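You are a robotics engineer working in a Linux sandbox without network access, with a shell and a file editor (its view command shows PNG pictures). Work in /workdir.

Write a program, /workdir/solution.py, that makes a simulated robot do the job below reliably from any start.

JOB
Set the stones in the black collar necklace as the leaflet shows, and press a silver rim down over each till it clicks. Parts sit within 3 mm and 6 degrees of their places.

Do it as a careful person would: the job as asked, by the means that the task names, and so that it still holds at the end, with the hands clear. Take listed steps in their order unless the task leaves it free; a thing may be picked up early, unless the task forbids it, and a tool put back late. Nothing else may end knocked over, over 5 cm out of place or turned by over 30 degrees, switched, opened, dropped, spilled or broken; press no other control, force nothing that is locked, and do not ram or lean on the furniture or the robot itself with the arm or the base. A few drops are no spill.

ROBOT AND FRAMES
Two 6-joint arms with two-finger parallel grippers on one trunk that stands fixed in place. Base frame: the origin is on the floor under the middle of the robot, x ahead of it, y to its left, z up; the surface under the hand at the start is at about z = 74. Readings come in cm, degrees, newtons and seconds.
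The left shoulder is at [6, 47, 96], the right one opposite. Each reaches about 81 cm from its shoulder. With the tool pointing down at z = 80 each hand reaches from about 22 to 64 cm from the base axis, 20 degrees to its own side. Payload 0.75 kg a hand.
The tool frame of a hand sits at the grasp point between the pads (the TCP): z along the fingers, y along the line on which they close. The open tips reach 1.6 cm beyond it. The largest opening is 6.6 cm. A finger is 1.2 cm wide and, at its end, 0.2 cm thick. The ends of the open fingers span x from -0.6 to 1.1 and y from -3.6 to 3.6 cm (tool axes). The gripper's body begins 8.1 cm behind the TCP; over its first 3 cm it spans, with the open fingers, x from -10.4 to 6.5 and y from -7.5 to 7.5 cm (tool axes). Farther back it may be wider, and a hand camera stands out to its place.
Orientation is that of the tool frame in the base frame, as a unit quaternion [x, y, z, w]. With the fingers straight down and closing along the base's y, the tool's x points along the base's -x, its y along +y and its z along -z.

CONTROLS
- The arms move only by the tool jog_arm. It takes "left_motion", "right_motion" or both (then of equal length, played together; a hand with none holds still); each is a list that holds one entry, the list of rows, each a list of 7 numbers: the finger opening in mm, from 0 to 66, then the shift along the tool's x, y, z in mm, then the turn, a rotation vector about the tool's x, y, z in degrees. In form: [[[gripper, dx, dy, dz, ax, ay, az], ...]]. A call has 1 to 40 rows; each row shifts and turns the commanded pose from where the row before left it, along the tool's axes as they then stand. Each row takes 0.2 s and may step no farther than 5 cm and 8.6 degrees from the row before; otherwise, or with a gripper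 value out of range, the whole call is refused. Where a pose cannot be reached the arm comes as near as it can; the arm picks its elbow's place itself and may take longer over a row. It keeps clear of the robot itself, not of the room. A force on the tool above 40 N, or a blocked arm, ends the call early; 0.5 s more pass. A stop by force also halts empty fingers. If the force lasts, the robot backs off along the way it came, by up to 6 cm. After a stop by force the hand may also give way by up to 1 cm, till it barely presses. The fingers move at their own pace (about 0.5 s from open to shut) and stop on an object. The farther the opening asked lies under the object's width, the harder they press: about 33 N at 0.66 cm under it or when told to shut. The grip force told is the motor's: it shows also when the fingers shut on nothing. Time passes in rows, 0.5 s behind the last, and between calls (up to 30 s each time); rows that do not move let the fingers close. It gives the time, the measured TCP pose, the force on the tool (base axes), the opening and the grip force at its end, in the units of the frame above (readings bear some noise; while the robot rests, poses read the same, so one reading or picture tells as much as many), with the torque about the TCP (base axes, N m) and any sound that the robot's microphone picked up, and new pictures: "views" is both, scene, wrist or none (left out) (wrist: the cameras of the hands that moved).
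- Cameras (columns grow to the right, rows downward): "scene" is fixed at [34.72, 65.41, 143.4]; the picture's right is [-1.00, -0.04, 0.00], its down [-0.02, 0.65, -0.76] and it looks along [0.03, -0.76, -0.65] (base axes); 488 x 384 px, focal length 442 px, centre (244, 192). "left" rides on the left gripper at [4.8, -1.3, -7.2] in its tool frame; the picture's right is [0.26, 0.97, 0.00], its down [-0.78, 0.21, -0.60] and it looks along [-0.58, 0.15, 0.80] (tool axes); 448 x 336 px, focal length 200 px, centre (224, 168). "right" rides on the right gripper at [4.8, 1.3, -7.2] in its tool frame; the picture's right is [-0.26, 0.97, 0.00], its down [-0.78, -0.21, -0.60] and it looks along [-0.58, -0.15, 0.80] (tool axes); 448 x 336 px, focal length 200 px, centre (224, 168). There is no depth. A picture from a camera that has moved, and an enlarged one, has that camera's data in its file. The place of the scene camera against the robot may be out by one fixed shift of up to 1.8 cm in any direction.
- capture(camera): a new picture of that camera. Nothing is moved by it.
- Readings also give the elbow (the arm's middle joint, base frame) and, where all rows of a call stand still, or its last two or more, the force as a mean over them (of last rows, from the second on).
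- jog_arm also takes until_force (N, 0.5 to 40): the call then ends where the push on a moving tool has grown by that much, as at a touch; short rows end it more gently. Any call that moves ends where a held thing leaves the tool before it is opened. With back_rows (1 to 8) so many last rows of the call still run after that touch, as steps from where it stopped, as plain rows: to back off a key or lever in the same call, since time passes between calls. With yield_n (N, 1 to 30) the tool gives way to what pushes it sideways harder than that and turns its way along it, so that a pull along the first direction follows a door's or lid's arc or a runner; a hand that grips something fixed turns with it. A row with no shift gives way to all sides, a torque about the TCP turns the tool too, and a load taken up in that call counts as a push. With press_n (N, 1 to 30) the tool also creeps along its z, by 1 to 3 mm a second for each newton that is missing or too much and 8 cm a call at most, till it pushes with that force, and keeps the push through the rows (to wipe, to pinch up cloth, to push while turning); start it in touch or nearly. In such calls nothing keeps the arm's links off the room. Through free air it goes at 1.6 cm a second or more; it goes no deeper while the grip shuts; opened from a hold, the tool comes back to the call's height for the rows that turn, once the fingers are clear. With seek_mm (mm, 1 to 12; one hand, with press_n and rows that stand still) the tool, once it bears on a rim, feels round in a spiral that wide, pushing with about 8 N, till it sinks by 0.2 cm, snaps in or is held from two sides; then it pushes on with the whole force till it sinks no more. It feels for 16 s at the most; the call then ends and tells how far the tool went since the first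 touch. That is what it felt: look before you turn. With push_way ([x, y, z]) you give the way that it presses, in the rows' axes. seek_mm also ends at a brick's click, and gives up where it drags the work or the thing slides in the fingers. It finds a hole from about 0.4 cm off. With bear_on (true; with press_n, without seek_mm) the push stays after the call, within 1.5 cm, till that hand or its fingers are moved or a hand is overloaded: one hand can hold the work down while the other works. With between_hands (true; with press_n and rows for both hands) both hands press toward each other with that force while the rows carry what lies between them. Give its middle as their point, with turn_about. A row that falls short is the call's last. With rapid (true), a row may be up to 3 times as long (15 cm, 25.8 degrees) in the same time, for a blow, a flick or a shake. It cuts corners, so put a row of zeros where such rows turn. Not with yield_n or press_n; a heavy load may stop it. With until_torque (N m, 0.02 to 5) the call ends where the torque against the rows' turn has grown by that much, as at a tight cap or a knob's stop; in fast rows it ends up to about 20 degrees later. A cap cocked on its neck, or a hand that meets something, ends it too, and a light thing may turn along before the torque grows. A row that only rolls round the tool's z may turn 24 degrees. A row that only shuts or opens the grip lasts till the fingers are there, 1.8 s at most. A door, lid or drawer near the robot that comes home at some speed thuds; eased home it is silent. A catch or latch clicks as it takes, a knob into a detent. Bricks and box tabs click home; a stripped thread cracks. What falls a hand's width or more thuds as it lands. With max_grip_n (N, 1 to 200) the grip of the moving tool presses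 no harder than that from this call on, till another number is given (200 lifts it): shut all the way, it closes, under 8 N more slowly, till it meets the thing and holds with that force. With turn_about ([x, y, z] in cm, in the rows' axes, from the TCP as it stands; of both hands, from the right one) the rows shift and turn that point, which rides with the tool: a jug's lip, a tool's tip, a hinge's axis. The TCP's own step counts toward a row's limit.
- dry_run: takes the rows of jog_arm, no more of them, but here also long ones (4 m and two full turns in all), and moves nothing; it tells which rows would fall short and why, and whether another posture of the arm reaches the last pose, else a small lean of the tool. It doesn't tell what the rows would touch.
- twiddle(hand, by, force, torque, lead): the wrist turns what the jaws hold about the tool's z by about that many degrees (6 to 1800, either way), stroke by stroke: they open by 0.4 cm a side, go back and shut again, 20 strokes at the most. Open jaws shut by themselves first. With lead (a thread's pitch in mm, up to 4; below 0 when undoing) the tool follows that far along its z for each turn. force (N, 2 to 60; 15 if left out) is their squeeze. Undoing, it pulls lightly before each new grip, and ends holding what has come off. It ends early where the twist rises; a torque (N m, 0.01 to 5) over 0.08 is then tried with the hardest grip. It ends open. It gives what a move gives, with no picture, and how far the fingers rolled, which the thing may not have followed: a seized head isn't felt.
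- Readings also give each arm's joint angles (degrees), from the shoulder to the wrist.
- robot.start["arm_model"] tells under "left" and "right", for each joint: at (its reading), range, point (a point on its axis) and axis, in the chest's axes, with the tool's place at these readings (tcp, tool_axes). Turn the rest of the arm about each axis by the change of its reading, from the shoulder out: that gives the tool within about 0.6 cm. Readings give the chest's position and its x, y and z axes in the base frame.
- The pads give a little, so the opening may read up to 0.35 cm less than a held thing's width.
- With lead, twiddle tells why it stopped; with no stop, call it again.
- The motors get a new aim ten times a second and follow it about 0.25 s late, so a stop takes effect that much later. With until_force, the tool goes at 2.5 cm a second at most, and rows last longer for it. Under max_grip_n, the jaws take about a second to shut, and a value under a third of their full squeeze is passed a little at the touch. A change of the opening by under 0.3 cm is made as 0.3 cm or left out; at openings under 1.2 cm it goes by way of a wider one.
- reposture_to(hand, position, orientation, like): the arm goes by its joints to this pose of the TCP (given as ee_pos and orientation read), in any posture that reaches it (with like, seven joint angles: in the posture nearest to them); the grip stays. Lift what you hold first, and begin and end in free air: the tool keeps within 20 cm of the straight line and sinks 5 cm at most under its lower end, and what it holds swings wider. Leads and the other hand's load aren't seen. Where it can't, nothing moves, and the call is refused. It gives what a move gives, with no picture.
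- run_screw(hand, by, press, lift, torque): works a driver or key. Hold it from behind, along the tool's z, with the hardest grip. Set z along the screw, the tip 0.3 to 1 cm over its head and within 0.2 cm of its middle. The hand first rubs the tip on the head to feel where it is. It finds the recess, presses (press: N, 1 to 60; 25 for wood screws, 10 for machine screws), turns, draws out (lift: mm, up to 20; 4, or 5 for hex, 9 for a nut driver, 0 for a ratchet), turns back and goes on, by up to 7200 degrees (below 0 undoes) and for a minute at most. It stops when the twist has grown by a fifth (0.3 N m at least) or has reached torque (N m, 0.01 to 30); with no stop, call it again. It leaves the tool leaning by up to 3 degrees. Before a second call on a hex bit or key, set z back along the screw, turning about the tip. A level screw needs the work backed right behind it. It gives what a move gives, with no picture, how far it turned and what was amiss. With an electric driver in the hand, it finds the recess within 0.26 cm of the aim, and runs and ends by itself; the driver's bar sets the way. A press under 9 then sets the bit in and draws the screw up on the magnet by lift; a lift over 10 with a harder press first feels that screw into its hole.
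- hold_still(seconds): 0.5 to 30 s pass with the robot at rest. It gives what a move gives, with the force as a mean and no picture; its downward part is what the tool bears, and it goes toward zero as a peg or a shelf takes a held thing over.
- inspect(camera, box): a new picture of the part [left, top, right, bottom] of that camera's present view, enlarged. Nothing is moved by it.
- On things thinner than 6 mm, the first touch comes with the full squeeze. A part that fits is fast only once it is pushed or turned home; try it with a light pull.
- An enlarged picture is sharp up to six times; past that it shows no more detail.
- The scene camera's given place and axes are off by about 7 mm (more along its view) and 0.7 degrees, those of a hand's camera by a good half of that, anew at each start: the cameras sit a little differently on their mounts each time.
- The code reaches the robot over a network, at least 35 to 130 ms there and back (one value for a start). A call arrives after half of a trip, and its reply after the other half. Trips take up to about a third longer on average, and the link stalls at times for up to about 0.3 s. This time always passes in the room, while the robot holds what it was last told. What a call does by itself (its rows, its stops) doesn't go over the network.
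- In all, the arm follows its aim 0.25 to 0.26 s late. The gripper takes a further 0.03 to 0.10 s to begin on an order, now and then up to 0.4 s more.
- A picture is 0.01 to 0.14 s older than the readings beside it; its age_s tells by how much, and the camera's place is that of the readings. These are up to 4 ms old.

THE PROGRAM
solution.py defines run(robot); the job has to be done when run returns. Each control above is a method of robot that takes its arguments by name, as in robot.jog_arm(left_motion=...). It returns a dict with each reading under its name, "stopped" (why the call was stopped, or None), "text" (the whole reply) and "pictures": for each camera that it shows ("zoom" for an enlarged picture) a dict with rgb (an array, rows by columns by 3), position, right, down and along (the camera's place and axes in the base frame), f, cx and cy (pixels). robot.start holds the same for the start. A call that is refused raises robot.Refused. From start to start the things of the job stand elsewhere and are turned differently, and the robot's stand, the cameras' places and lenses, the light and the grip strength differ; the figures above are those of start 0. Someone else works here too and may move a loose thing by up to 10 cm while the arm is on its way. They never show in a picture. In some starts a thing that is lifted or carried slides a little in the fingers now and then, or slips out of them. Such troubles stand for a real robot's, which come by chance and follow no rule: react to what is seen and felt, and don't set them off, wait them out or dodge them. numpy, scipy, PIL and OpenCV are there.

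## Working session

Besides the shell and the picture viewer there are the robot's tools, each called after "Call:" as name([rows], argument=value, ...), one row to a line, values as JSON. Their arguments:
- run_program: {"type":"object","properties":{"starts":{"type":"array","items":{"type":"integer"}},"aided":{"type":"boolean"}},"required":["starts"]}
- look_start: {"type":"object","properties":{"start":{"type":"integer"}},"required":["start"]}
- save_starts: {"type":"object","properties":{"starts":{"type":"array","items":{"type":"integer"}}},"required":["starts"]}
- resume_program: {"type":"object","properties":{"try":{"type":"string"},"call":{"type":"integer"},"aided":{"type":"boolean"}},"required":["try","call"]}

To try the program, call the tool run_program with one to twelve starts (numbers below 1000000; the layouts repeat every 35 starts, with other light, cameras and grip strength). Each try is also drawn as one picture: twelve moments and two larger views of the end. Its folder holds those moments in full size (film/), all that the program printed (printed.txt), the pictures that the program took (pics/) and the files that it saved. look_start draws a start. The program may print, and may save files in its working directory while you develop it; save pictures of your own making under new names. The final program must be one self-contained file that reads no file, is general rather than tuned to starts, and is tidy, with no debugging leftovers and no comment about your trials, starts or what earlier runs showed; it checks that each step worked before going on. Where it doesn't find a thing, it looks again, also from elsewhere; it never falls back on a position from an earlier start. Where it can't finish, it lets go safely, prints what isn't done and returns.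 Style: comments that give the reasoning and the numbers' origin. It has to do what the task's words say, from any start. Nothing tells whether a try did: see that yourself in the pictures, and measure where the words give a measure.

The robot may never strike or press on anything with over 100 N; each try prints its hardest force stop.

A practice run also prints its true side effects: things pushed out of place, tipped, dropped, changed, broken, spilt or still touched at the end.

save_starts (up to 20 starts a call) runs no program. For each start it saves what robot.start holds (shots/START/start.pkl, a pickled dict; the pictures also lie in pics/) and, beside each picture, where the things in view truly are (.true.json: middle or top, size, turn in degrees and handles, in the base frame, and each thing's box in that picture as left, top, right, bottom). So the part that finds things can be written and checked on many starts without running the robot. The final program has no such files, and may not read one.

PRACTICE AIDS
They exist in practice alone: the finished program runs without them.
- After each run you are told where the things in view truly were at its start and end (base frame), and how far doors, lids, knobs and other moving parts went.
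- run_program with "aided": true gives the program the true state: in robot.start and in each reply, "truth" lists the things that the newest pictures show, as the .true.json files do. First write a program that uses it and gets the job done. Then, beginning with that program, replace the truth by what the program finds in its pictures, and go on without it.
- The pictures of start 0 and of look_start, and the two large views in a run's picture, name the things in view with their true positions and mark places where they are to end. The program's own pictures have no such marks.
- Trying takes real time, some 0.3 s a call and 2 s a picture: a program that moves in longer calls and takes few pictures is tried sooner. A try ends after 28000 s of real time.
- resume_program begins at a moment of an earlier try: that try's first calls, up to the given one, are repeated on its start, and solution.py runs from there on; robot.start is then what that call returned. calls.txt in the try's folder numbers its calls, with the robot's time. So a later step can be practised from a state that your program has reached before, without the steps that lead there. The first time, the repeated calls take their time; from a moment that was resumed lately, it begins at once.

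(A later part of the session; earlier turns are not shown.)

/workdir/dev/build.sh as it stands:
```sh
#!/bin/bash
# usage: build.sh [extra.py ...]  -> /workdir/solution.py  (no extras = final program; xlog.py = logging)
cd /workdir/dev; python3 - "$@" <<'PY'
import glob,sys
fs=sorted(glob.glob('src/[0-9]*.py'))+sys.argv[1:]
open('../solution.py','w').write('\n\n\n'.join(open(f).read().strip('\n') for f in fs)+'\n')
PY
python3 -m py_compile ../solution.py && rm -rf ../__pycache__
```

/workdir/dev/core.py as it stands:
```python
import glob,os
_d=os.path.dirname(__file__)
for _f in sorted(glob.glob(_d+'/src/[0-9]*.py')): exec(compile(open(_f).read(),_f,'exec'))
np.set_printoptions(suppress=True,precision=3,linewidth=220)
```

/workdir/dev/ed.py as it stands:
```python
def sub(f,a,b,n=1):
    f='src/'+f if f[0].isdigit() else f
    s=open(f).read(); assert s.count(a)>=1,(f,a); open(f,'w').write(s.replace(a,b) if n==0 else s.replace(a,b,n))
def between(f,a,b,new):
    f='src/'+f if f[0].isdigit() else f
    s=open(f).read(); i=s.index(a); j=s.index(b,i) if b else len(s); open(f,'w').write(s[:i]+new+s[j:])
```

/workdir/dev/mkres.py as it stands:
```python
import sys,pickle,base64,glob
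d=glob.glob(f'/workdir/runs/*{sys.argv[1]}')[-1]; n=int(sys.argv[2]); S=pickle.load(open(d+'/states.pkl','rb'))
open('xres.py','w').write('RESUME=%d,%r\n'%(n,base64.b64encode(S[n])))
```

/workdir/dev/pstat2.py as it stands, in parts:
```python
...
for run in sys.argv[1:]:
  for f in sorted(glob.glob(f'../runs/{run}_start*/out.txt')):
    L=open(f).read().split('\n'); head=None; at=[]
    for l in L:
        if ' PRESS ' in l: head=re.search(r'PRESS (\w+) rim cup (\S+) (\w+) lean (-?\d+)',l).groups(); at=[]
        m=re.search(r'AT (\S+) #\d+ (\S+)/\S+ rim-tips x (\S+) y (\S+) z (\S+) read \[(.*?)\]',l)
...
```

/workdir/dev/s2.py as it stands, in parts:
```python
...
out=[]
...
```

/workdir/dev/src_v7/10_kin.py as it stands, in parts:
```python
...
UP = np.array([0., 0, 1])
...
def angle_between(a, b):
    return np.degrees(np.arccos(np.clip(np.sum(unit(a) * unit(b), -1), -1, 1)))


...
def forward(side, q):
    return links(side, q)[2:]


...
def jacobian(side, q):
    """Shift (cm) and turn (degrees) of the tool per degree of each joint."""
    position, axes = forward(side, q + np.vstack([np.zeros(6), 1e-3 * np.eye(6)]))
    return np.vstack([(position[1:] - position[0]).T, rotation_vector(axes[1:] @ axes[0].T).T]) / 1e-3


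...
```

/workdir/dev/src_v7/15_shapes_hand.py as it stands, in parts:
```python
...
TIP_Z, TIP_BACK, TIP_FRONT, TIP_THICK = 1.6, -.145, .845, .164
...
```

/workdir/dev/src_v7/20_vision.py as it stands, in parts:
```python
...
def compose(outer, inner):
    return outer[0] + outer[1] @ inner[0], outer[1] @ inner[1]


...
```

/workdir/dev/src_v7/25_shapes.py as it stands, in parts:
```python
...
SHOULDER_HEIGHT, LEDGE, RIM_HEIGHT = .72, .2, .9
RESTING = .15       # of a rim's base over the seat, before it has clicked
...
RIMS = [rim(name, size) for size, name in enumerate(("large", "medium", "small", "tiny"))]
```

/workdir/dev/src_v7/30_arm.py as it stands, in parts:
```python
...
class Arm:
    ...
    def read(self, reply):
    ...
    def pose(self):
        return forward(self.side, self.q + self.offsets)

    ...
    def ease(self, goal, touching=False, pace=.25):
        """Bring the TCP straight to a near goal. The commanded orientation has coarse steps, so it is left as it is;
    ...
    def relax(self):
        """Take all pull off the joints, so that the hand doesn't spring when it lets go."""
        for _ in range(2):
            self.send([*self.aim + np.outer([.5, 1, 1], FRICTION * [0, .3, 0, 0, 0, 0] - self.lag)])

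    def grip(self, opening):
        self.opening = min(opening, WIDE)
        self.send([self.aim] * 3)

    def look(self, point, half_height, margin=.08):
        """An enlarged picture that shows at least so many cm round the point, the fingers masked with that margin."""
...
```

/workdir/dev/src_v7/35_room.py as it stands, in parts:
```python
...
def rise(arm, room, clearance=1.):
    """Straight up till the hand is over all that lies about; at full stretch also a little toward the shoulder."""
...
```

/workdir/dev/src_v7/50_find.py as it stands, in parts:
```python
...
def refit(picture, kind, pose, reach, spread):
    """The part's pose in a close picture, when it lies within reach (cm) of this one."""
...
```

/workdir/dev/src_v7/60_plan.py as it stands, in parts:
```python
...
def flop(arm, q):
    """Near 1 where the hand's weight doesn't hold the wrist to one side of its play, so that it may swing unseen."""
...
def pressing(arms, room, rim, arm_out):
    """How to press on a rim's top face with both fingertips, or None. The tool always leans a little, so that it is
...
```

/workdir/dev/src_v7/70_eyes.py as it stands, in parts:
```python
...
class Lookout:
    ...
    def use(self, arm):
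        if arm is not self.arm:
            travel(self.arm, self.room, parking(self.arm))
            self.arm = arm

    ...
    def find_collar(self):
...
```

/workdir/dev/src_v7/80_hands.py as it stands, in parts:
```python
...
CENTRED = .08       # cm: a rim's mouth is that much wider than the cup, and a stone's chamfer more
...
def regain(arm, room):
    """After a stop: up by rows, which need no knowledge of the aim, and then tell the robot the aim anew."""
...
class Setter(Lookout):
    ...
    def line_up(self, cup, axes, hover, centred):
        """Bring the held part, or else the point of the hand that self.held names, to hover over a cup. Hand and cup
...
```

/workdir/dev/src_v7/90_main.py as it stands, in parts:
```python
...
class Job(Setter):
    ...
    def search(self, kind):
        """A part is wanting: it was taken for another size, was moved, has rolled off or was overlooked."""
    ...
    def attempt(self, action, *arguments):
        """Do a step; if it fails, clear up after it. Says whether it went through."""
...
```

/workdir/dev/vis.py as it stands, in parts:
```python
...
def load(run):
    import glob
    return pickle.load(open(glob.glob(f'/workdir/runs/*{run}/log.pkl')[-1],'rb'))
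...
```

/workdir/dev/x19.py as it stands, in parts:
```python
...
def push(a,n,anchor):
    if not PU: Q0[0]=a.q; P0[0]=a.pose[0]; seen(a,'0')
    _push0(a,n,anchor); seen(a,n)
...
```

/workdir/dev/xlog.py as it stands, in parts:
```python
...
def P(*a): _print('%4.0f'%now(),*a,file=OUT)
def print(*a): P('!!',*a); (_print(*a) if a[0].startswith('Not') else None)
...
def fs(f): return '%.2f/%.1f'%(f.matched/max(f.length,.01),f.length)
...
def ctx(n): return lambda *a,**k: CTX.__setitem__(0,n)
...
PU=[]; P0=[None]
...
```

```bash
cd /workdir/dev; for s in 114 123; do grep -E " PRESS | AT (3|10|16|21)" ../runs/043_start$s/out.txt | sed -E 's/#[0-9]+ \S+ rim-tips//; s/ +/ /g' | cut -c1-170; done
```

```text
 565 PRESS large rim cup 0 left lean 27 cost 4.0
 584 AT 3 x 0.10 y 0.06 z -0.00 read [-0.01 -0.02 -0.05] dq [ 0.08 0.06 -0.08 -0.36 -0.06 0.14] w 0.01 F [-6. 4. 8.] 
 586 AT 10 x 0.04 y 0.05 z -0.00 read [ 0.08 0.02 -0.11] dq [ 0.45 0.05 -0.29 -2.28 0.25 0.43] w 0.01 F [-7. 3. 15.] 
 588 AT 16 x -0.09 y -0.00 z 0.02 read [ 0.17 0.07 -0.2 ] dq [ 0.62 0.07 -0.35 -3.25 0.48 0.97] w -0.02 F [-6. 0. 20.] SNAP
 654 PRESS medium rim cup 27 left lean 21 cost 1.5
 662 AT 3 x 0.04 y 0.04 z 0.17 read [ 0.02 -0.02 -0.04] dq [ 0.1 0.14 -0.3 -0.57 0.26 0.2 ] w -0.03 F [-11. 6. 8.] 
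 663 AT 10 x 0.05 y 0.04 z 0.13 read [ 0.09 0.03 -0.13] dq [ 0.5 0.11 -0.32 -2.26 0.35 0.22] w -0.03 F [ 4. -5. 14.] 
 665 AT 16 x -0.16 y -0.11 z 0.06 read [ 0.2 0.19 -0.22] dq [ 0.69 0.03 -0.12 -2.89 0.55 0.78] w 0.03 F [ 8. -8. 22.] SNAP
 732 PRESS medium rim cup -27 right lean 39 cost 3.5
 741 AT 3 x 0.28 y -0.02 z 0.07 read [-0. -0.05 -0.03] dq [-0. 0.07 -0.1 0.21 0.17 -0.71] w -0.03 F [1. 1. 7.] 
 742 AT 10 x 0.14 y 0.03 z 0.09 read [ 0.14 -0.07 -0.07] dq [ 0. 0.08 -0.44 -0.88 1.19 -0.69] w -0.03 F [-1. -1. 15.] 
 744 AT 16 x 0.01 y 0.08 z 0.09 read [ 0.27 -0.12 -0.17] dq [ 0.04 0.06 -0.41 -1.49 1.58 -0.7 ] w -0.06 F [ 1. 2. 21.] SNAP
 816 PRESS small rim cup 51.45 left lean 21 cost 1.3
 824 AT 3 x 0.05 y -0.09 z 0.21 read [-0.01 0.02 -0.05] dq [-0.09 0.03 0.01 0.36 -0.16 -0.4 ] w 0.02 F [ 1. -1. 8.] 
 826 AT 10 x -0.04 y -0.06 z 0.03 read [ 0.14 -0.02 -0.09] dq [-0.27 -0.01 -0.04 1.49 0.23 -0.3 ] w 0.02 F [-1. 4. 14.] 
 828 AT 16 x -0.25 y 0.15 z 0.20 read [ 0.28 -0.21 -0.21] dq [-0.59 -0.25 0.5 2.58 0.11 -0.87] w 0.09 F [10. -6. 21.] SNAP
 886 PRESS small rim cup -51.45 left lean 39 cost 3.9
 896 AT 3 x 0.13 y -0.05 z -0.02 read [ 0.04 -0.02 -0.04] dq [ 0.04 0.07 -0.18 -0.09 0.42 0.38] w 0.02 F [ 4. -5. 7.] 
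 897 AT 10 x -0.01 y -0.01 z 0.12 read [ 0.25 -0.02 -0.13] dq [ 0.05 -0.1 0.1 0.6 0.79 0.48] w 0.02 F [ 5. -6. 14.] 
 899 AT 16 x -0.29 y 0.21 z 0.10 read [ 0.47 -0.23 -0.28] dq [-0.07 -0.18 0.1 1.49 1.8 1.37] w 0.15 F [ 7. -6. 21.] SNAP
1020 PRESS tiny rim cup -73.95 right lean 39 cost 3.9
1032 AT 3 x 0.18 y 0.12 z 0.15 read [-0.02 0.01 -0.02] dq [-0.05 0.01 0.04 0.16 -0.16 0.27] w 0.05 F [2. 1. 9.] 
1033 AT 10 x 0.16 y 0.11 z 0.15 read [ 0.12 0.06 -0.1 ] dq [-0.15 -0.06 0.03 1.38 0.3 0.41] w 0.05 F [ 5. 3. 15.] 
1035 AT 16 x -0.07 y 0.05 z 0.00 read [ 0.26 0.13 -0.16] dq [-0.28 -0.19 0.14 2.59 0.63 -0.21] w -0.02 F [17. 16. 20.] SNAP
 520 PRESS large rim cup 0 left lean 27 cost 1.6
 529 AT 3 x 0.02 y -0.04 z -0.06 read [-0.03 0.03 -0.04] dq [-0.07 0.02 0.06 0.33 -0.27 -0.09] w -0.01 F [ 1. -1. 7.] 
 531 AT 10 x 0.01 y -0.03 z -0.05 read [ 0.04 -0.04 -0.03] dq [-0.24 -0.19 0.39 1.02 -0.4 -0.39] w -0.01 F [ 15. -13. 14.] 
 532 AT 16 x -0.32 y 0.02 z 0.02 read [ 0.33 -0.12 -0.13] dq [-0.29 -0.32 0.59 1.6 0.3 -0.37] w -0.02 F [ 6. -4. 19.] SNAP
 587 PRESS medium rim cup 27 left lean 27 cost 1.7
 595 AT 3 x 0.05 y 0.02 z -0.04 read [ 0.01 -0. -0.02] dq [ 0.1 -0.03 0.05 -0.45 -0.12 0.16] w -0.02 F [ 4. -2. 8.] 
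 597 AT 10 x 0.05 y 0.02 z 0.07 read [ 0.1 0.04 -0.03] dq [ 0.38 -0.24 0.28 -1.85 -0.24 0.24] w -0.02 F [ 14. -12. 15.] 
 598 AT 16 x -0.21 y -0.18 z 0.04 read [ 0.28 0.23 -0.13] dq [ 0.54 -0.3 0.33 -2.67 0.44 0.32] w 0.05 F [ 10. -10. 20.] SNAP
 661 PRESS medium rim cup -27 right lean 39 cost 3.6
 670 AT 3 x 0.14 y 0.11 z 0.07 read [ 0.06 0.01 -0.03] dq [ 0.01 0.03 -0.16 -0.58 0.37 0.31] w 0.02 F [-6. -3. 8.] 
 671 AT 10 x -0.10 y 0.18 z 0.05 read [ 0.24 -0.06 -0.14] dq [ 0.21 0.03 -0.45 -2.77 1.28 1.43] w 0.02 F [ 0. 0. 13.] SNAP
 797 PRESS small rim cup -51.45 right lean 33 cost 3.3
 806 AT 3 x 0.09 y -0.10 z 0.08 read [ 0.02 0.08 -0.04] dq [-0. -0.01 0.11 -0.31 -0.19 0.25] w 0.01 F [8. 6. 6.] 
 808 AT 10 x -0.04 y -0.09 z 0.10 read [ 0.21 0.06 -0.12] dq [ 0.05 -0.12 0.25 -0.87 0.29 0.13] w 0.01 F [16. 13. 12.] 
 810 AT 16 x -0.37 y -0.04 z 0.11 read [ 0.46 -0.01 -0.19] dq [ 0.2 -0.52 1. -1.72 0.31 0.45] w 0.01 F [21. 18. 20.] SNAP
 875 PRESS small rim cup 51.45 left lean 27 cost 1.8
 884 AT 3 x 0.01 y 0.08 z 0.04 read [ 0.04 -0.02 -0.03] dq [-0.03 0.04 -0.09 0.26 0.2 -0.1 ] w 0.03 F [-4. 3. 8.] 
 886 AT 10 x -0.06 y 0.11 z 0.18 read [ 0.16 -0.16 -0.08] dq [-0.46 -0.18 0.09 2.15 0.33 -0.18] w 0.01 F [ 9. -5. 14.] 
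 887 AT 16 x -0.27 y 0.18 z 0.06 read [ 0.27 -0.24 -0.11] dq [-0.6 -0.27 0.14 2.95 0.6 -0.42] w 0.00 F [ 8. -2. 22.] SNAP
1002 PRESS tiny rim cup -73.95 right lean 39 cost 3.9
1012 AT 3 x 0.05 y -0.01 z 0.04 read [ 0.07 0.02 -0. ] dq [-0.05 0.07 -0.42 0.97 0.8 -0.67] w -0.03 F [-4. -4. 7.] 
1013 AT 10 x -0.24 y -0.03 z 0.02 read [ 0.28 0.07 -0.13] dq [-0.21 0.1 -0.73 2.9 1.82 -1.38] w -0.04 F [11. 10. 13.] SNAP
1074 PRESS tiny rim cup 73.95 left lean 27 cost 1.7
1081 AT 3 x 0.18 y -0.07 z 0.15 read [ 0.01 -0.01 -0.01] dq [-0.1 0.07 -0.21 0.51 0.26 -0.51] w -0.03 F [-7. 5. 7.] 
1083 AT 10 x 0.04 y -0.07 z 0.12 read [ 0.15 -0.08 -0.13] dq [-0.28 0.18 -0.42 1.49 0.88 -0.68] w -0.03 F [-2. 2. 14.] SNAP
```

```bash
cd /workdir/dev; cat > x20.py <<'E'
# force a fingertip into the groove of a fast rim, and see whether it sticks
def offs(s,rim,plan,tag):
    a=s.arm; top=compose(a.pose,(plan.pad,np.eye(3)))[0]
    pic=a.look(top,3,.03)
    fits=[refit(pic,rim.kind,(top-(RIM_HEIGHT+h)*UP,np.eye(3)),.8,[.4,.4,.3,4,4,4]) for h in (0,.8)]
    f=max(fits,key=merit)
    d=(compose(f.pose,(RIM_HEIGHT*UP,np.eye(3)))[0]-top); ty=pic.tool[1][:,1]; tx=np.cross(ty,UP)
    P('   AT',tag,'#%d'%(len(LOG)-1),fs(f),'x %.2f y %.2f z %.2f'%(d@tx,d@ty,d[2]),'T%.0f'%angle_between(f.pose[1][:,2],UP),'tcp z %.2f'%top[2],'w %.2f'%(a.width-a.opening),a.force.round(0))
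    return d[2]
def go_on(s):
    for rim in [p for p in s.room.parts if p.kind in RIMS and p.cup and not p.fast]: s.attempt(s.press_home,rim)
    rims=[p for p in s.room.parts if p.kind in RIMS and p.fast and p.kind.size>=2 and p.cup.angle>0]
    n=0
    for dy in (.25,-.35,.35,-.45,.45,.55):
      for rim in rims:
        rim.stances=[]; plan=pressing(s.arms,s.room,rim,s.arm); s.use(plan.arm); a=s.arm
        a.opening,s.held=plan.opening,(plan.pad,plan.axes.T)
        seat=s.line_up(rim.cup,plan.axes,RESTING+RIM_HEIGHT+.4,1.6*CENTRED); ctx('x')()
        side=a.pose[1][:,1]*dy
        a.ease(a.pose[0]+side)
        a.ease(seat-a.pose[1]@plan.pad+side+(RIM_HEIGHT-.1)*UP,touching=True)
        PU.clear(); a.push(3,a.q); an=a.q; a.push(10,an); a.push(18,an)
        P('TEST',rim.kind.name,dy); offs(s,rim,plan,'pressed'); a.relax()
        down=a.pose[0]
        for k in range(4):
            a.ease(a.pose[0]+.9*UP,touching=True)
            if offs(s,rim,plan,'lifted %d'%k)<-.3: break
            P('STUCK')
            a.ease(down,touching=True); a.push(3,a.q); a.grip(a.opening+.5); offs(s,rim,plan,'opened'); a.relax()
        else: return
        rise(a,s.room,.8)
E
python3 mkres.py 042_start121 637; ./build.sh xlog.py xres.py x20.py
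```

```text
(no output)
```

Call:
resume_program(try="042_start121", call=637)

```text
start 121: the program crashed; ended at 1025 s after 142 calls; force stops 0; side effects: sc rim is still touched; picture: runs/044_start121/film.png
truly, at the start (base frame, cm): large purple stone middle [33.4, 9.7, 74.7], turned 162.0 degrees; medium teal stone middle [32.1, 16.5, 74.6], turned 8.0 degrees; medium teal stone middle [59.4, -19.8, 75.7], turned 101.0 degrees; small red stone middle [37.7, 19.7, 75.7], turned 149.0 degrees; small red stone middle [25.7, 14.9, 74.6], turned -109.0 degrees; tiny blue stone middle [59.3, 11.2, 75.6], turned -94.0 degrees; tiny blue stone middle [50.6, 18.7, 75.6], turned -90.0 degrees; large silver rim middle [40.1, -37.3, 74.4], turned -89.0 degrees; medium silver rim middle [35.9, -12.6, 75.2], turned 78.0 degrees; medium silver rim middle [36.0, -3.3, 75.3], turned -22.0 degrees; small silver rim middle [34.3, -24.8, 74.4], turned -75.0 degrees; small silver rim middle [58.8, -35.7, 74.4], turned 76.0 degrees; tiny silver rim middle [49.7, -17.6, 75.5], turned -164.0 degrees; tiny silver rim middle [54.3, -17.8, 75.5], turned 34.0 degrees; medium yellow stone middle [41.0, 13.8, 75.7], turned -90.0 degrees; black collar necklace middle [50.2, -5.0, 75.5], turned -90.0 degrees
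truly, at the end (base frame, cm): large purple stone middle [43.5, -4.0, 76.3], turned -99.0 degrees; medium teal stone middle [44.6, -0.5, 76.2], turned 99.0 degrees; small red stone middle [46.9, 1.9, 76.2], turned -103.0 degrees; tiny blue stone middle [48.8, -11.9, 76.7], turned 6.0 degrees; tiny blue stone middle [49.8, 3.2, 76.2], turned -156.0 degrees; large silver rim middle [43.5, -4.0, 76.1], turned 139.0 degrees; medium silver rim middle [44.6, -0.5, 76.0], turned -117.0 degrees; small silver rim middle [46.9, 2.0, 76.0], turned 121.0 degrees; tiny silver rim middle [49.7, 3.2, 76.1], turned 116.0 degrees; black collar necklace middle [49.6, -4.4, 75.8], turned -94.0 degrees; collar stone board middle [48.5, -5.0, 74.8], turned -90.0 degrees; medium yellow stone middle [41.0, 13.8, 75.7], turned -90.0 degrees; small green stone middle [54.0, 19.1, 75.7], turned -90.0 degrees; collar leaflet middle [76.4, -4.3, 87.3], turned -90.0 degrees
Traceback (most recent call last):
  File "solution.py", line 2208, in run
    if RESUME: CALLS[0]=RESUME[0]; go_on(restore(robot,RESUME[1]))
                                   ~~~~~^^^^^^^^^^^^^^^^^^^^^^^^^^
  File "solution.py", line 2241, in go_on
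    P('TEST',rim.kind.name,dy); offs(s,rim,plan,'pressed'); a.relax()
                                                            ~~~~~~~^^
  File "solution.py", line 604, in relax
    self.send([*self.aim + np.outer([.5, 1, 1], FRICTION * [0, .3, 0, 0, 0, 0] - self.lag)])
    ~~~~~~~~~^^^^^^^^^^^^^^^^^^^^^^^^^^^^^^^^^^^^^^^^^^^^^^^^^^^^^^^^^^^^^^^^^^^^^^^^^^^^^^^
  File "solution.py", line 2158, in send
    try: return _send(a,*x,**k)
                ~~~~~^^^^^^^^^^
  File "solution.py", line 546, in send
    raise Halted(why)
<run_path>.Halted: stopped in row 3 (right hand): the held thing left the tool; the commanded pose is now the measured one
```

```bash
cd /workdir; d=$(ls -d runs/*start121 | tail -1); echo $d; grep -vE " over |PRESS" $d/out.txt | cut -c1-170
```

```text
runs/044_start121
 895   press tips True 3:z-0.04,xy0.02,F3/10 10:z-0.06,xy0.09,F13/16 16:z-0.15,xy0.14,F12/20 SNAP 
 895    collar 0.83/19.4 [ 0.02 -0.04  0.04]
 895   refit sits #3 0.77/12.3 [0.   0.01 0.17] 2.3
 895   SITS True tiny rim 
 907 TEST small rim 0.25
 907   refit x #8 0.71/15.6 [-0.19  0.33  0.18] 3.5
 907   refit x #9 0.63/16.7 [-0.18  0.39  0.6 ] 2.9
 907    AT pressed #9 0.71/15.6 x 0.07 y -0.32 z 0.17 T4 tcp z 76.36 w 0.05 [ 2. -3. 22.]
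 911   refit x #10 0.72/16.7 [-0.12  0.34 -0.78] 2.9
 911   refit x #11 0.72/16.7 [-0.12  0.34  0.  ] 2.9
 911    AT lifted 0 #11 0.72/16.7 x -0.01 y -0.28 z -0.78 T3 tcp z 77.36 w -0.04 [-2. -4. -5.]
 926 TEST tiny rim 0.25
 926   refit x #16 0.72/12.1 [-0.08  0.17  0.03] 1.7
 926   refit x #17 0.62/12.3 [-0.1   0.27  0.56] 1.5
 926    AT pressed #17 0.72/12.1 x 0.01 y -0.21 z 0.03 T2 tcp z 76.50 w -0.04 [ 5.  2. 22.]
 930   refit x #18 0.69/13.6 [-0.07  0.23 -0.63] 3.5
 930   refit x #19 0.72/13.6 [-0.06  0.27  0.03] 5.6
 930    AT lifted 0 #19 0.72/13.6 x -0.03 y -0.18 z -0.78 T6 tcp z 77.44 w -0.04 [-3. -3. -4.]
 947 TEST small rim -0.35
 947   refit x #23 0.74/15.6 [ 0.22 -0.29  0.16] 2.9
 947   refit x #24 0.74/15.0 [ 0.15 -0.21  0.59] 2.7
 947    AT pressed #24 0.74/15.6 x -0.06 y 0.37 z 0.16 T3 tcp z 76.33 w -0.04 [ 1. -4. 21.]
 951   refit x #25 0.70/13.9 [ 0.2  -0.53 -0.82] 2.1
 951   refit x #26 0.73/14.1 [ 0.18 -0.46 -0.24] 2.5
 951    AT lifted 0 #26 0.73/14.1 x -0.01 y 0.55 z -1.04 T2 tcp z 77.54 w -0.04 [-4. -6. -4.]
 968 TEST tiny rim -0.35
 968   refit x #31 0.68/11.5 [ 0.08 -0.29  0.32] 6.2
 968   refit x #32 0.60/12.2 [-0.01 -0.28  0.39] 0.9
 968    AT pressed #32 0.68/11.5 x 0.10 y 0.37 z 0.32 T6 tcp z 76.37 w -0.01 [ 8.  7. 22.]
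 972   refit x #33 0.68/11.7 [ 0.1  -0.35  0.31] 3.1
 972   refit x #34 0.61/12.5 [-0.09 -0.28  0.35] 3.3
 972    AT lifted 0 #34 0.68/11.7 x 0.11 y 0.38 z 0.31 T3 tcp z 77.23 w 0.02 [-6. -8. -6.]
 972 STUCK
 976   refit x #35 0.69/12.9 [ 0.33 -0.54  0.22] 4.8
 976   refit x #36 0.67/12.7 [ 0.26 -0.37  0.5 ] 3.4
 976    AT opened #36 0.69/12.9 x 0.02 y 0.57 z 0.22 T5 tcp z 76.82 w -0.03 [-1. -1.  1.]
 981   refit x #37 0.71/12.8 [ 0.28 -0.48  0.3 ] 2.0
 981   refit x #38 0.60/13.5 [ 0.17 -0.36  0.41] 1.6
 981    AT lifted 1 #38 0.71/12.8 x 0.02 y 0.57 z 0.30 T2 tcp z 77.93 w -0.03 [-0. -1. -6.]
 981 STUCK
 987   refit x #39 0.70/13.0 [ 0.52 -0.7   0.05] 5.5
 987   refit x #40 0.67/13.0 [ 0.44 -0.61  0.46] 2.9
 987    AT opened #40 0.70/13.0 x -0.07 y 0.79 z 0.04 T6 tcp z 76.91 w -0.05 [ 6. 10.  2.]
 991   refit x #41 0.41/12.5 [ 0.16 -0.88  0.2 ] 2.3
 991   refit x #42 0.46/13.0 [-0.04 -0.89 -0.11] 0.4
 991    AT lifted 2 #42 0.46/13.0 x 0.49 y 0.76 z -0.91 T0 tcp z 78.58 w -0.02 [-4. -6. -4.]
1005 TEST small rim 0.35
1005   refit x #48 0.64/15.9 [-0.13  0.37  0.26] 1.7
1005   refit x #49 0.53/17.2 [-0.11  0.53  0.52] 1.6
1005    AT pressed #49 0.64/15.9 x -0.02 y -0.41 z 0.26 T2 tcp z 76.26 w -0.01 [ 4.  0. 24.]
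1009   refit x #50 0.71/16.5 [-0.01  0.53 -0.67] 5.2
1009   refit x #51 0.71/16.9 [-0.01  0.55 -0.06] 4.5
1009    AT lifted 0 #51 0.71/16.9 x -0.13 y -0.42 z -0.86 T4 tcp z 77.40 w -0.04 [-2. -5. -5.]
1022 TEST tiny rim 0.35
1022   refit x #55 0.59/13.3 [0.01 0.4  0.43] 3.4
1022   refit x #56 0.59/14.0 [0.06 0.54 0.45] 4.0
1022    AT pressed #56 0.59/14.0 x -0.24 y -0.43 z -0.35 T4 tcp z 76.37 w 0.08 [ 5.  3. 26.]
1024   HALT stopped in row 3 (right hand): the held thing left the tool; the commanded pose is now the [-6.6 -8.5  1.3] heard None [49.52  2.5  77.94]
1024 Traceback (most recent call last):
  File "solution.py", line 2208, in run
    if RESUME: CALLS[0]=RESUME[0]; go_on(restore(robot,RESUME[1]))
                                   ~~~~~^^^^^^^^^^^^^^^^^^^^^^^^^^
  File "solution.py", line 2241, in go_on
    P('TEST',rim.kind.name,dy); offs(s,rim,plan,'pressed'); a.relax()
                                                            ~~~~~~~^^
  File "solution.py", line 604, in relax
    self.send([*self.aim + np.outer([.5, 1, 1], FRICTION * [0, .3, 0, 0, 0, 0] - self.lag)])
    ~~~~~~~~~^^^^^^^^^^^^^^^^^^^^^^^^^^^^^^^^^^^^^^^^^^^^^^^^^^^^^^^^^^^^^^^^^^^^^^^^^^^^^^^
  File "solution.py", line 2158, in send
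    try: return _send(a,*x,**k)
                ~~~~~^^^^^^^^^^
  File "solution.py", line 546, in send
    raise Halted(why)
<run_path>.Halted: stopped in row 3 (right hand): the held thing left the tool; the commanded pose is now the measured one
```

```bash
cd /workdir/dev; cat > slip.py <<'E'
exec(open('core.py').read().replace("os.path.dirname(__file__)","'.'"))
import sys,glob,re,pickle
rows=[]
for run in sys.argv[1:]:
  for f in sorted(glob.glob(f'../runs/{run}_start*/out.txt')):
    LOG=pickle.load(open(f.replace('out.txt','log.pkl'),'rb')); at=[]
    for l in open(f):
        if ' PRESS ' in l: head=re.search(r'PRESS (\w+) rim cup (\S+) (\w+) lean (-?\d+)',l).groups(); at=[]
        m=re.search(r'AT (\S+) #(\d+) (\S+)/\S+ rim-tips x (\S+) y (\S+) z (\S+)',l)
        if m: at.append((m.group(1),int(m.group(2)),float(m.group(4)),float(m.group(5))))
        if 'press tips True' in l and len(at)>=4:
            e=LOG[at[1][1]]; q=e['pics'][0]['q']; side=e['side']; ax=forward(side,q)[1]
            J=jacobian(side,q); J=J[:3]+np.cross(np.radians(J[3:].T),ax[:,2]*TIP_Z).T
            ty=ax[:,1]; tx=np.cross(ty,UP); J=np.degrees(np.array([tx,ty,UP])@J)
            class A: pass
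            a=A(); a.side=side
            rows.append((J,int(at[-2][0]),at[1][2]-at[-2][2],at[1][3]-at[-2][3],q,int(head[3]),flop(a,q),at[1][3]))
rows.sort(key=lambda r:abs(r[4][3]))
for J,n,dx,dy,q,lean,fl,y0 in rows:
    print('N%2d lean %3d fore %4.0f wrist %3.0f flop %.2f y0 %5.2f | slip x %5.2f y %5.2f | J4'%(n,lean,q[3],q[4],fl,y0,dx,dy),J[:,3].round(0),'J5',J[:,4].round(0))
X=np.array([[-r[1]*r[0][k,j]*r[0][2,j] for j in (3,4)] for r in rows for k in (0,1)]); Y=np.array([r[2+k] for r in rows for k in (0,1)])
w=np.linalg.lstsq(X,Y,rcond=None)[0]; print(w*1e4,Y.std(),(Y-X@w).std(),Y[1::2].std(),(Y-X@w)[1::2].std())
E
python3 slip.py 043
```

```text
N16 lean  33 fore   12 wrist  37 flop 0.36 y0 -0.10 | slip x  0.46 y -0.06 | J4 [ -4. -12.   3.] J5 [ 17.  -8. -11.]
N16 lean  21 fore  -14 wrist  51 flop 0.45 y0  0.16 | slip x  0.16 y  0.07 | J4 [ 10. -13.  -4.] J5 [15. 14. -6.]
N10 lean  27 fore  -14 wrist  45 flop 0.20 y0 -0.07 | slip x  0.14 y  0.00 | J4 [ 6. 14. -3.] J5 [ 17. -10.  -8.]
N16 lean  27 fore  -15 wrist  45 flop 0.18 y0 -0.04 | slip x  0.34 y -0.06 | J4 [ 7. 13. -4.] J5 [ 17. -10.  -7.]
N16 lean  21 fore   15 wrist  47 flop 0.44 y0  0.02 | slip x  0.03 y  0.01 | J4 [ -9. -13.   4.] J5 [ 16. -13.  -6.]
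N16 lean  21 fore   16 wrist  50 flop 0.45 y0  0.04 | slip x  0.20 y  0.15 | J4 [-12.  11.   4.] J5 [13. 17. -6.]
N16 lean  21 fore   16 wrist  47 flop 0.35 y0  0.02 | slip x  0.05 y -0.01 | J4 [-10. -11.   4.] J5 [ 14. -15.  -6.]
N16 lean  21 fore  -16 wrist  49 flop 0.13 y0 -0.10 | slip x  0.04 y  0.00 | J4 [ 9. 13. -4.] J5 [ 16. -12.  -7.]
N16 lean  21 fore   17 wrist  48 flop 0.17 y0  0.00 | slip x  0.18 y -0.05 | J4 [ -9. -13.   4.] J5 [ 16. -13.  -6.]
N16 lean  21 fore   17 wrist  49 flop 0.45 y0 -0.09 | slip x  0.08 y -0.01 | J4 [-12. -11.   4.] J5 [ 13. -16.  -5.]
N16 lean  21 fore  -17 wrist  41 flop 0.70 y0  0.07 | slip x  0.01 y  0.04 | J4 [10. -9. -3.] J5 [13. 16. -5.]
N16 lean  21 fore  -18 wrist  48 flop 0.19 y0 -0.09 | slip x  0.30 y -0.24 | J4 [11. 11. -5.] J5 [ 13. -16.  -6.]
N16 lean  21 fore   18 wrist  41 flop 0.44 y0  0.06 | slip x  0.03 y  0.00 | J4 [ -9. -11.   4.] J5 [ 15. -14.  -5.]
N10 lean  33 fore   18 wrist  35 flop 0.08 y0 -0.09 | slip x  0.03 y  0.00 | J4 [ -5. -11.   4.] J5 [ 16. -10. -11.]
N10 lean  21 fore  -19 wrist  40 flop 0.57 y0 -0.17 | slip x  0.00 y -0.01 | J4 [10.  8. -4.] J5 [ 12. -17.  -5.]
N10 lean  21 fore  -19 wrist  43 flop 0.51 y0 -0.01 | slip x  0.02 y  0.00 | J4 [ 10. -10.  -4.] J5 [14. 16. -5.]
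N16 lean  27 fore  -19 wrist  44 flop 0.08 y0  0.05 | slip x  0.28 y  0.26 | J4 [  9. -11.  -5.] J5 [15. 14. -7.]
N10 lean  21 fore   19 wrist  51 flop 0.20 y0 -0.07 | slip x  0.05 y -0.03 | J4 [-13.  -9.   5.] J5 [ 11. -18.  -5.]
N16 lean  33 fore  -20 wrist  37 flop 0.06 y0  0.01 | slip x  0.25 y  0.12 | J4 [  6. -11.  -4.] J5 [15. 12. -9.]
N10 lean  27 fore  -20 wrist  48 flop 0.15 y0  0.14 | slip x  0.08 y  0.02 | J4 [12. -9. -5.] J5 [11. 18. -6.]
N10 lean  27 fore   21 wrist  43 flop 0.05 y0  0.02 | slip x  0.04 y  0.00 | J4 [ -9. -11.   5.] J5 [ 15. -14.  -7.]
N16 lean  27 fore   21 wrist  46 flop 0.09 y0  0.02 | slip x  0.26 y  0.20 | J4 [-11.  10.   5.] J5 [13. 16. -6.]
N10 lean  21 fore  -21 wrist  74 flop 0.44 y0  0.12 | slip x  0.00 y  0.07 | J4 [19.  6. -7.] J5 [-6. 21.  3.]
N16 lean  21 fore   21 wrist  52 flop 0.20 y0 -0.08 | slip x  0.28 y -0.08 | J4 [-12. -11.   6.] J5 [ 12. -17.  -5.]
N16 lean  33 fore   21 wrist  34 flop 0.10 y0  0.01 | slip x  0.05 y  0.00 | J4 [ -6. -10.   4.] J5 [ 14. -13. -10.]
N16 lean  27 fore   21 wrist  41 flop 0.03 y0 -0.03 | slip x  0.08 y -0.03 | J4 [ -8. -11.   5.] J5 [ 15. -13.  -8.]
N10 lean  21 fore   21 wrist  73 flop 0.48 y0 -0.09 | slip x  0.03 y  0.03 | J4 [-19.  -5.   7.] J5 [-5. 21.  3.]
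N16 lean  27 fore   21 wrist  45 flop 0.07 y0  0.06 | slip x  0.19 y  0.06 | J4 [-11.   9.   5.] J5 [12. 17. -7.]
N16 lean  21 fore  -21 wrist  72 flop 0.55 y0  0.04 | slip x  0.00 y  0.01 | J4 [19.  5. -7.] J5 [-5. 21.  2.]
N16 lean  33 fore   22 wrist  37 flop 0.03 y0  0.05 | slip x  0.22 y -0.04 | J4 [ -6. -11.   4.] J5 [ 15. -12.  -9.]
N10 lean  21 fore   22 wrist  74 flop 0.46 y0 -0.13 | slip x  0.04 y -0.02 | J4 [-19.   5.   7.] J5 [ -5. -21.   3.]
N10 lean  21 fore   22 wrist  74 flop 0.45 y0 -0.08 | slip x  0.03 y -0.01 | J4 [-18.   6.   7.] J5 [ -6. -21.   3.]
N16 lean  27 fore   22 wrist  47 flop 0.10 y0  0.00 | slip x  0.15 y  0.06 | J4 [-13.   7.   5.] J5 [ 9. 19. -5.]
N10 lean  27 fore  -23 wrist  42 flop 0.05 y0  0.07 | slip x  0.00 y  0.02 | J4 [10. -9. -5.] J5 [12. 17. -7.]
N10 lean  39 fore  -23 wrist  31 flop 0.05 y0 -0.01 | slip x  0.29 y  0.02 | J4 [ 5. -9. -4.] J5 [ 14.  12. -11.]
N16 lean  39 fore  -24 wrist  26 flop 0.09 y0 -0.05 | slip x  0.42 y -0.26 | J4 [ 4.  8. -3.] J5 [ 13. -12. -12.]
N16 lean  27 fore  -24 wrist  50 flop 0.14 y0  0.08 | slip x  0.28 y -0.10 | J4 [12. 10. -6.] J5 [ 12. -17.  -5.]
N16 lean  39 fore  -25 wrist  29 flop 0.06 y0  0.12 | slip x  0.25 y  0.07 | J4 [ 5. -8. -4.] J5 [ 13.  14. -11.]
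N10 lean  39 fore   26 wrist  29 flop 0.05 y0  0.11 | slip x  0.24 y -0.07 | J4 [-5. -8.  4.] J5 [ 13. -14. -11.]
N16 lean  39 fore   28 wrist  28 flop 0.03 y0 -0.02 | slip x  0.27 y -0.10 | J4 [-5. -8.  4.] J5 [ 13. -14. -11.]
[0.591 0.833] 0.13255281966069224 0.08643203956155307 0.09228725534980439 0.06737873588799564
```

```bash
cd /workdir/dev; python3 - <<'E'
from ed import *
between('x20.py','def go_on(s):',None,'''def go_on(s):
    for rim in [p for p in s.room.parts if p.kind in RIMS and p.cup and not p.fast]: s.attempt(s.press_home,rim)
    rims=[p for p in s.room.parts if p.kind in RIMS and p.fast and p.kind.size>=2 and p.cup.angle>0]
    rim=[p for p in rims if p.kind.size==3][0]
    for dy in (-.38,.36,-.42,.4,-.36,.38,-.4,.42):
      try:
        rim.stances=[]; plan=pressing(s.arms,s.room,rim,s.arm); s.use(plan.arm); a=s.arm
        a.opening,s.held=plan.opening,(plan.pad,plan.axes.T)
        seat=s.line_up(rim.cup,plan.axes,RESTING+RIM_HEIGHT+.4,1.6*CENTRED); ctx('x')()
        side=a.pose[1][:,1]*dy
        a.ease(a.pose[0]+side)
        a.ease(seat-a.pose[1]@plan.pad+side+(RIM_HEIGHT-.1)*UP,touching=True)
        PU.clear(); a.push(3,a.q); an=a.q; a.push(10,an); a.push(18,an)
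        P('TEST',rim.kind.name,dy); offs(s,rim,plan,'pressed')
        def quiet(f,*x,**k):
            try: f(*x,**k)
            except Halted: pass
        quiet(a.relax)
        down=a.pose[0]
        for k in range(4):
            quiet(a.ease,a.pose[0]+.9*UP,touching=True)
            if offs(s,rim,plan,'lifted %d'%k)<-.3: break
            P('STUCK')
            quiet(a.ease,down+.2*UP,touching=True); quiet(a.grip,plan.opening-.8); offs(s,rim,plan,'closed')
            quiet(a.ease,a.pose[0]+.4*UP,touching=True); quiet(a.grip,a.width+.4); offs(s,rim,plan,'opened')
        else: return
        rise(a,s.room,.8)
        regain(a,s.room); s.find_collar()
      except Failed as e: P('FAILED',e); regain(a,s.room); s.find_collar()
''')
E
./build.sh xlog.py xres.py x20.py
```

```text
(no output)
```

Call:
resume_program(try="042_start121", call=637)

```text
start 121: the program ran to its end; ended at 1128 s after 226 calls; force stops 0; side effects: none; picture: runs/045_start121/film.png
truly, at the start (base frame, cm): large purple stone middle [33.4, 9.7, 74.7], turned 162.0 degrees; medium teal stone middle [32.1, 16.5, 74.6], turned 8.0 degrees; medium teal stone middle [59.4, -19.8, 75.7], turned 101.0 degrees; small red stone middle [37.7, 19.7, 75.7], turned 149.0 degrees; small red stone middle [25.7, 14.9, 74.6], turned -109.0 degrees; tiny blue stone middle [59.3, 11.2, 75.6], turned -94.0 degrees; tiny blue stone middle [50.6, 18.7, 75.6], turned -90.0 degrees; large silver rim middle [40.1, -37.3, 74.4], turned -89.0 degrees; medium silver rim middle [35.9, -12.6, 75.2], turned 78.0 degrees; medium silver rim middle [36.0, -3.3, 75.3], turned -22.0 degrees; small silver rim middle [34.3, -24.8, 74.4], turned -75.0 degrees; small silver rim middle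 [58.8, -35.7, 74.4], turned 76.0 degrees; tiny silver rim middle [49.7, -17.6, 75.5], turned -164.0 degrees; tiny silver rim middle [54.3, -17.8, 75.5], turned 34.0 degrees; medium yellow stone middle [41.0, 13.8, 75.7], turned -90.0 degrees; black collar necklace middle [50.2, -5.0, 75.5], turned -90.0 degrees
truly, at the end (base frame, cm): large purple stone middle [42.6, -3.3, 76.3], turned -100.0 degrees; medium teal stone middle [43.6, 0.2, 76.2], turned 100.0 degrees; medium teal stone middle [43.3, -7.0, 76.4], turned 54.0 degrees; small red stone middle [45.8, 2.6, 76.2], turned -106.0 degrees; small red stone middle [45.2, -9.7, 76.5], turned 98.0 degrees; tiny blue stone middle [47.9, -11.2, 76.6], turned 11.0 degrees; tiny blue stone middle [48.7, 3.9, 76.2], turned -150.0 degrees; large silver rim middle [42.6, -3.3, 76.1], turned 139.0 degrees; medium silver rim middle [43.2, -7.0, 76.2], turned -157.0 degrees; medium silver rim middle [43.6, 0.2, 76.0], turned -117.0 degrees; small silver rim middle [45.9, 2.7, 76.1], turned 121.0 degrees; small silver rim middle [45.2, -9.7, 76.4], turned -20.0 degrees; tiny silver rim middle [48.7, 3.9, 76.1], turned 117.0 degrees; tiny silver rim middle [47.8, -11.2, 76.5], turned 38.0 degrees; black collar necklace middle [48.6, -3.7, 75.9], turned -93.0 degrees; collar stone board middle [48.5, -5.0, 74.8], turned -90.0 degrees
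```

```bash
cd /workdir; d=$(ls -d runs/*start121 | tail -1); echo $d; grep -vE " over |PRESS|refit" $d/out.txt | cut -c1-130
```

```text
runs/045_start121
 894   press tips True 3:z-0.03,xy0.01,F7/8 10:z-0.10,xy0.11,F10/14 16:z-0.15,xy0.29,F2/20 SNAP 
 894    collar 0.77/18.8 [-0.05 -0.05  0.01]
 894   SITS True tiny rim 
 906 TEST tiny rim -0.38
 906    AT pressed #9 0.68/11.8 x 0.06 y 0.37 z 0.28 T5 tcp z 76.36 w -0.01 [16. 18. 22.]
 910    AT lifted 0 #11 0.70/11.7 x 0.08 y 0.38 z 0.30 T1 tcp z 77.34 w 0.02 [ -8. -10.  -5.]
 910 STUCK
 913    AT closed #13 0.67/8.0 x -0.03 y -0.01 z 0.09 T5 tcp z 76.72 w 0.01 [-0.  1.  1.]
 916    AT opened #15 0.68/11.3 x -0.16 y -0.03 z -0.27 T5 tcp z 77.08 w -0.01 [-3. -5. -3.]
 917    AT lifted 1 #17 0.66/11.4 x -0.26 y -0.01 z -0.66 T2 tcp z 77.67 w -0.01 [ 1.  2. -7.]
 940 TEST tiny rim 0.36
 940    AT pressed #23 0.61/13.4 x 0.30 y -0.36 z 0.12 T1 tcp z 76.48 w 0.05 [11. 11. 24.]
 944    AT lifted 0 #25 0.66/14.1 x 0.59 y -0.14 z -1.20 T3 tcp z 78.10 w -0.01 [-4. -6. -4.]
 963 TEST tiny rim -0.42
 963    AT pressed #30 0.71/11.3 x 0.16 y 0.37 z 0.19 T1 tcp z 76.61 w -0.01 [ 8.  8. 24.]
 967    AT lifted 0 #32 0.74/11.2 x 0.26 y 0.36 z -0.81 T5 tcp z 77.64 w -0.01 [-2. -2. -6.]
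 989 TEST tiny rim 0.4
 989    AT pressed #37 0.58/14.1 x -0.04 y -0.49 z -0.16 T4 tcp z 76.33 w 0.05 [ 4.  3. 23.]
 993    AT lifted 0 #39 0.69/12.4 x -0.00 y -0.33 z -0.37 T3 tcp z 77.46 w -0.01 [-2. -4. -5.]
1015 TEST tiny rim -0.36
1015    AT pressed #45 0.67/12.8 x -0.09 y 0.39 z 0.22 T5 tcp z 76.51 w -0.01 [10. 10. 24.]
1019    AT lifted 0 #47 0.68/12.2 x -0.10 y 0.38 z 0.30 T3 tcp z 77.56 w 0.02 [-3. -4. -6.]
1019 STUCK
1022    AT closed #49 0.64/9.1 x -0.34 y 0.13 z -0.14 T6 tcp z 76.93 w 0.07 [ 4.  6. -2.]
1024    AT opened #51 0.68/11.2 x -0.35 y 0.18 z -0.58 T6 tcp z 77.37 w -0.01 [-1. -3. -3.]
1026    AT lifted 1 #53 0.70/11.3 x -0.40 y 0.24 z -0.98 T6 tcp z 77.90 w -0.01 [-0. -0. -6.]
1048 TEST tiny rim 0.38
1048    AT pressed #60 0.60/13.3 x -0.12 y -0.46 z -0.10 T3 tcp z 76.28 w -0.01 [15. 17. 24.]
1052    AT lifted 0 #62 0.65/13.0 x -0.06 y -0.41 z 0.17 T2 tcp z 77.46 w -0.01 [-3. -5. -6.]
1052 STUCK
1055    AT closed #64 0.65/7.8 x -0.13 y -0.13 z -0.35 T5 tcp z 76.70 w -0.02 [10. 15.  0.]
1058    AT opened #66 0.66/10.9 x -0.13 y 0.12 z -0.30 T3 tcp z 77.11 w -0.01 [0. 0. 1.]
1060    AT lifted 1 #68 0.68/10.7 x -0.24 y 0.23 z -0.76 T4 tcp z 77.65 w -0.01 [ 1.  0. -7.]
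1082 TEST tiny rim -0.4
1082    AT pressed #74 0.65/12.7 x -0.15 y 0.39 z 0.22 T4 tcp z 76.53 w -0.04 [ 8.  9. 24.]
1086    AT lifted 0 #76 0.69/13.0 x -0.14 y 0.39 z 0.27 T4 tcp z 77.54 w -0.01 [-4. -6. -6.]
1086 STUCK
1089    AT closed #78 0.65/8.1 x -0.29 y -0.16 z 0.08 T1 tcp z 76.69 w 0.04 [10. 13. -0.]
1092    AT opened #80 0.65/11.0 x -0.37 y -0.19 z 0.05 T3 tcp z 76.76 w -0.01 [ 1.  3. -1.]
1094    AT lifted 1 #82 0.65/12.8 x -0.52 y -0.08 z -0.62 T2 tcp z 77.40 w -0.01 [ 4.  6. -6.]
1117 TEST tiny rim 0.42
1117    AT pressed #88 0.69/13.2 x 0.20 y -0.33 z 0.51 T4 tcp z 76.33 w 0.08 [ 9.  9. 22.]
1122   HALT stopped in row 5 (right hand): the held thing left the tool; the commanded pose is now the [3.7 5.7 0.6] heard None [4
1122    AT lifted 0 #90 0.69/14.0 x 0.27 y -0.28 z -1.19 T2 tcp z 77.83 w -0.04 [4. 6. 1.]
1128 END
```

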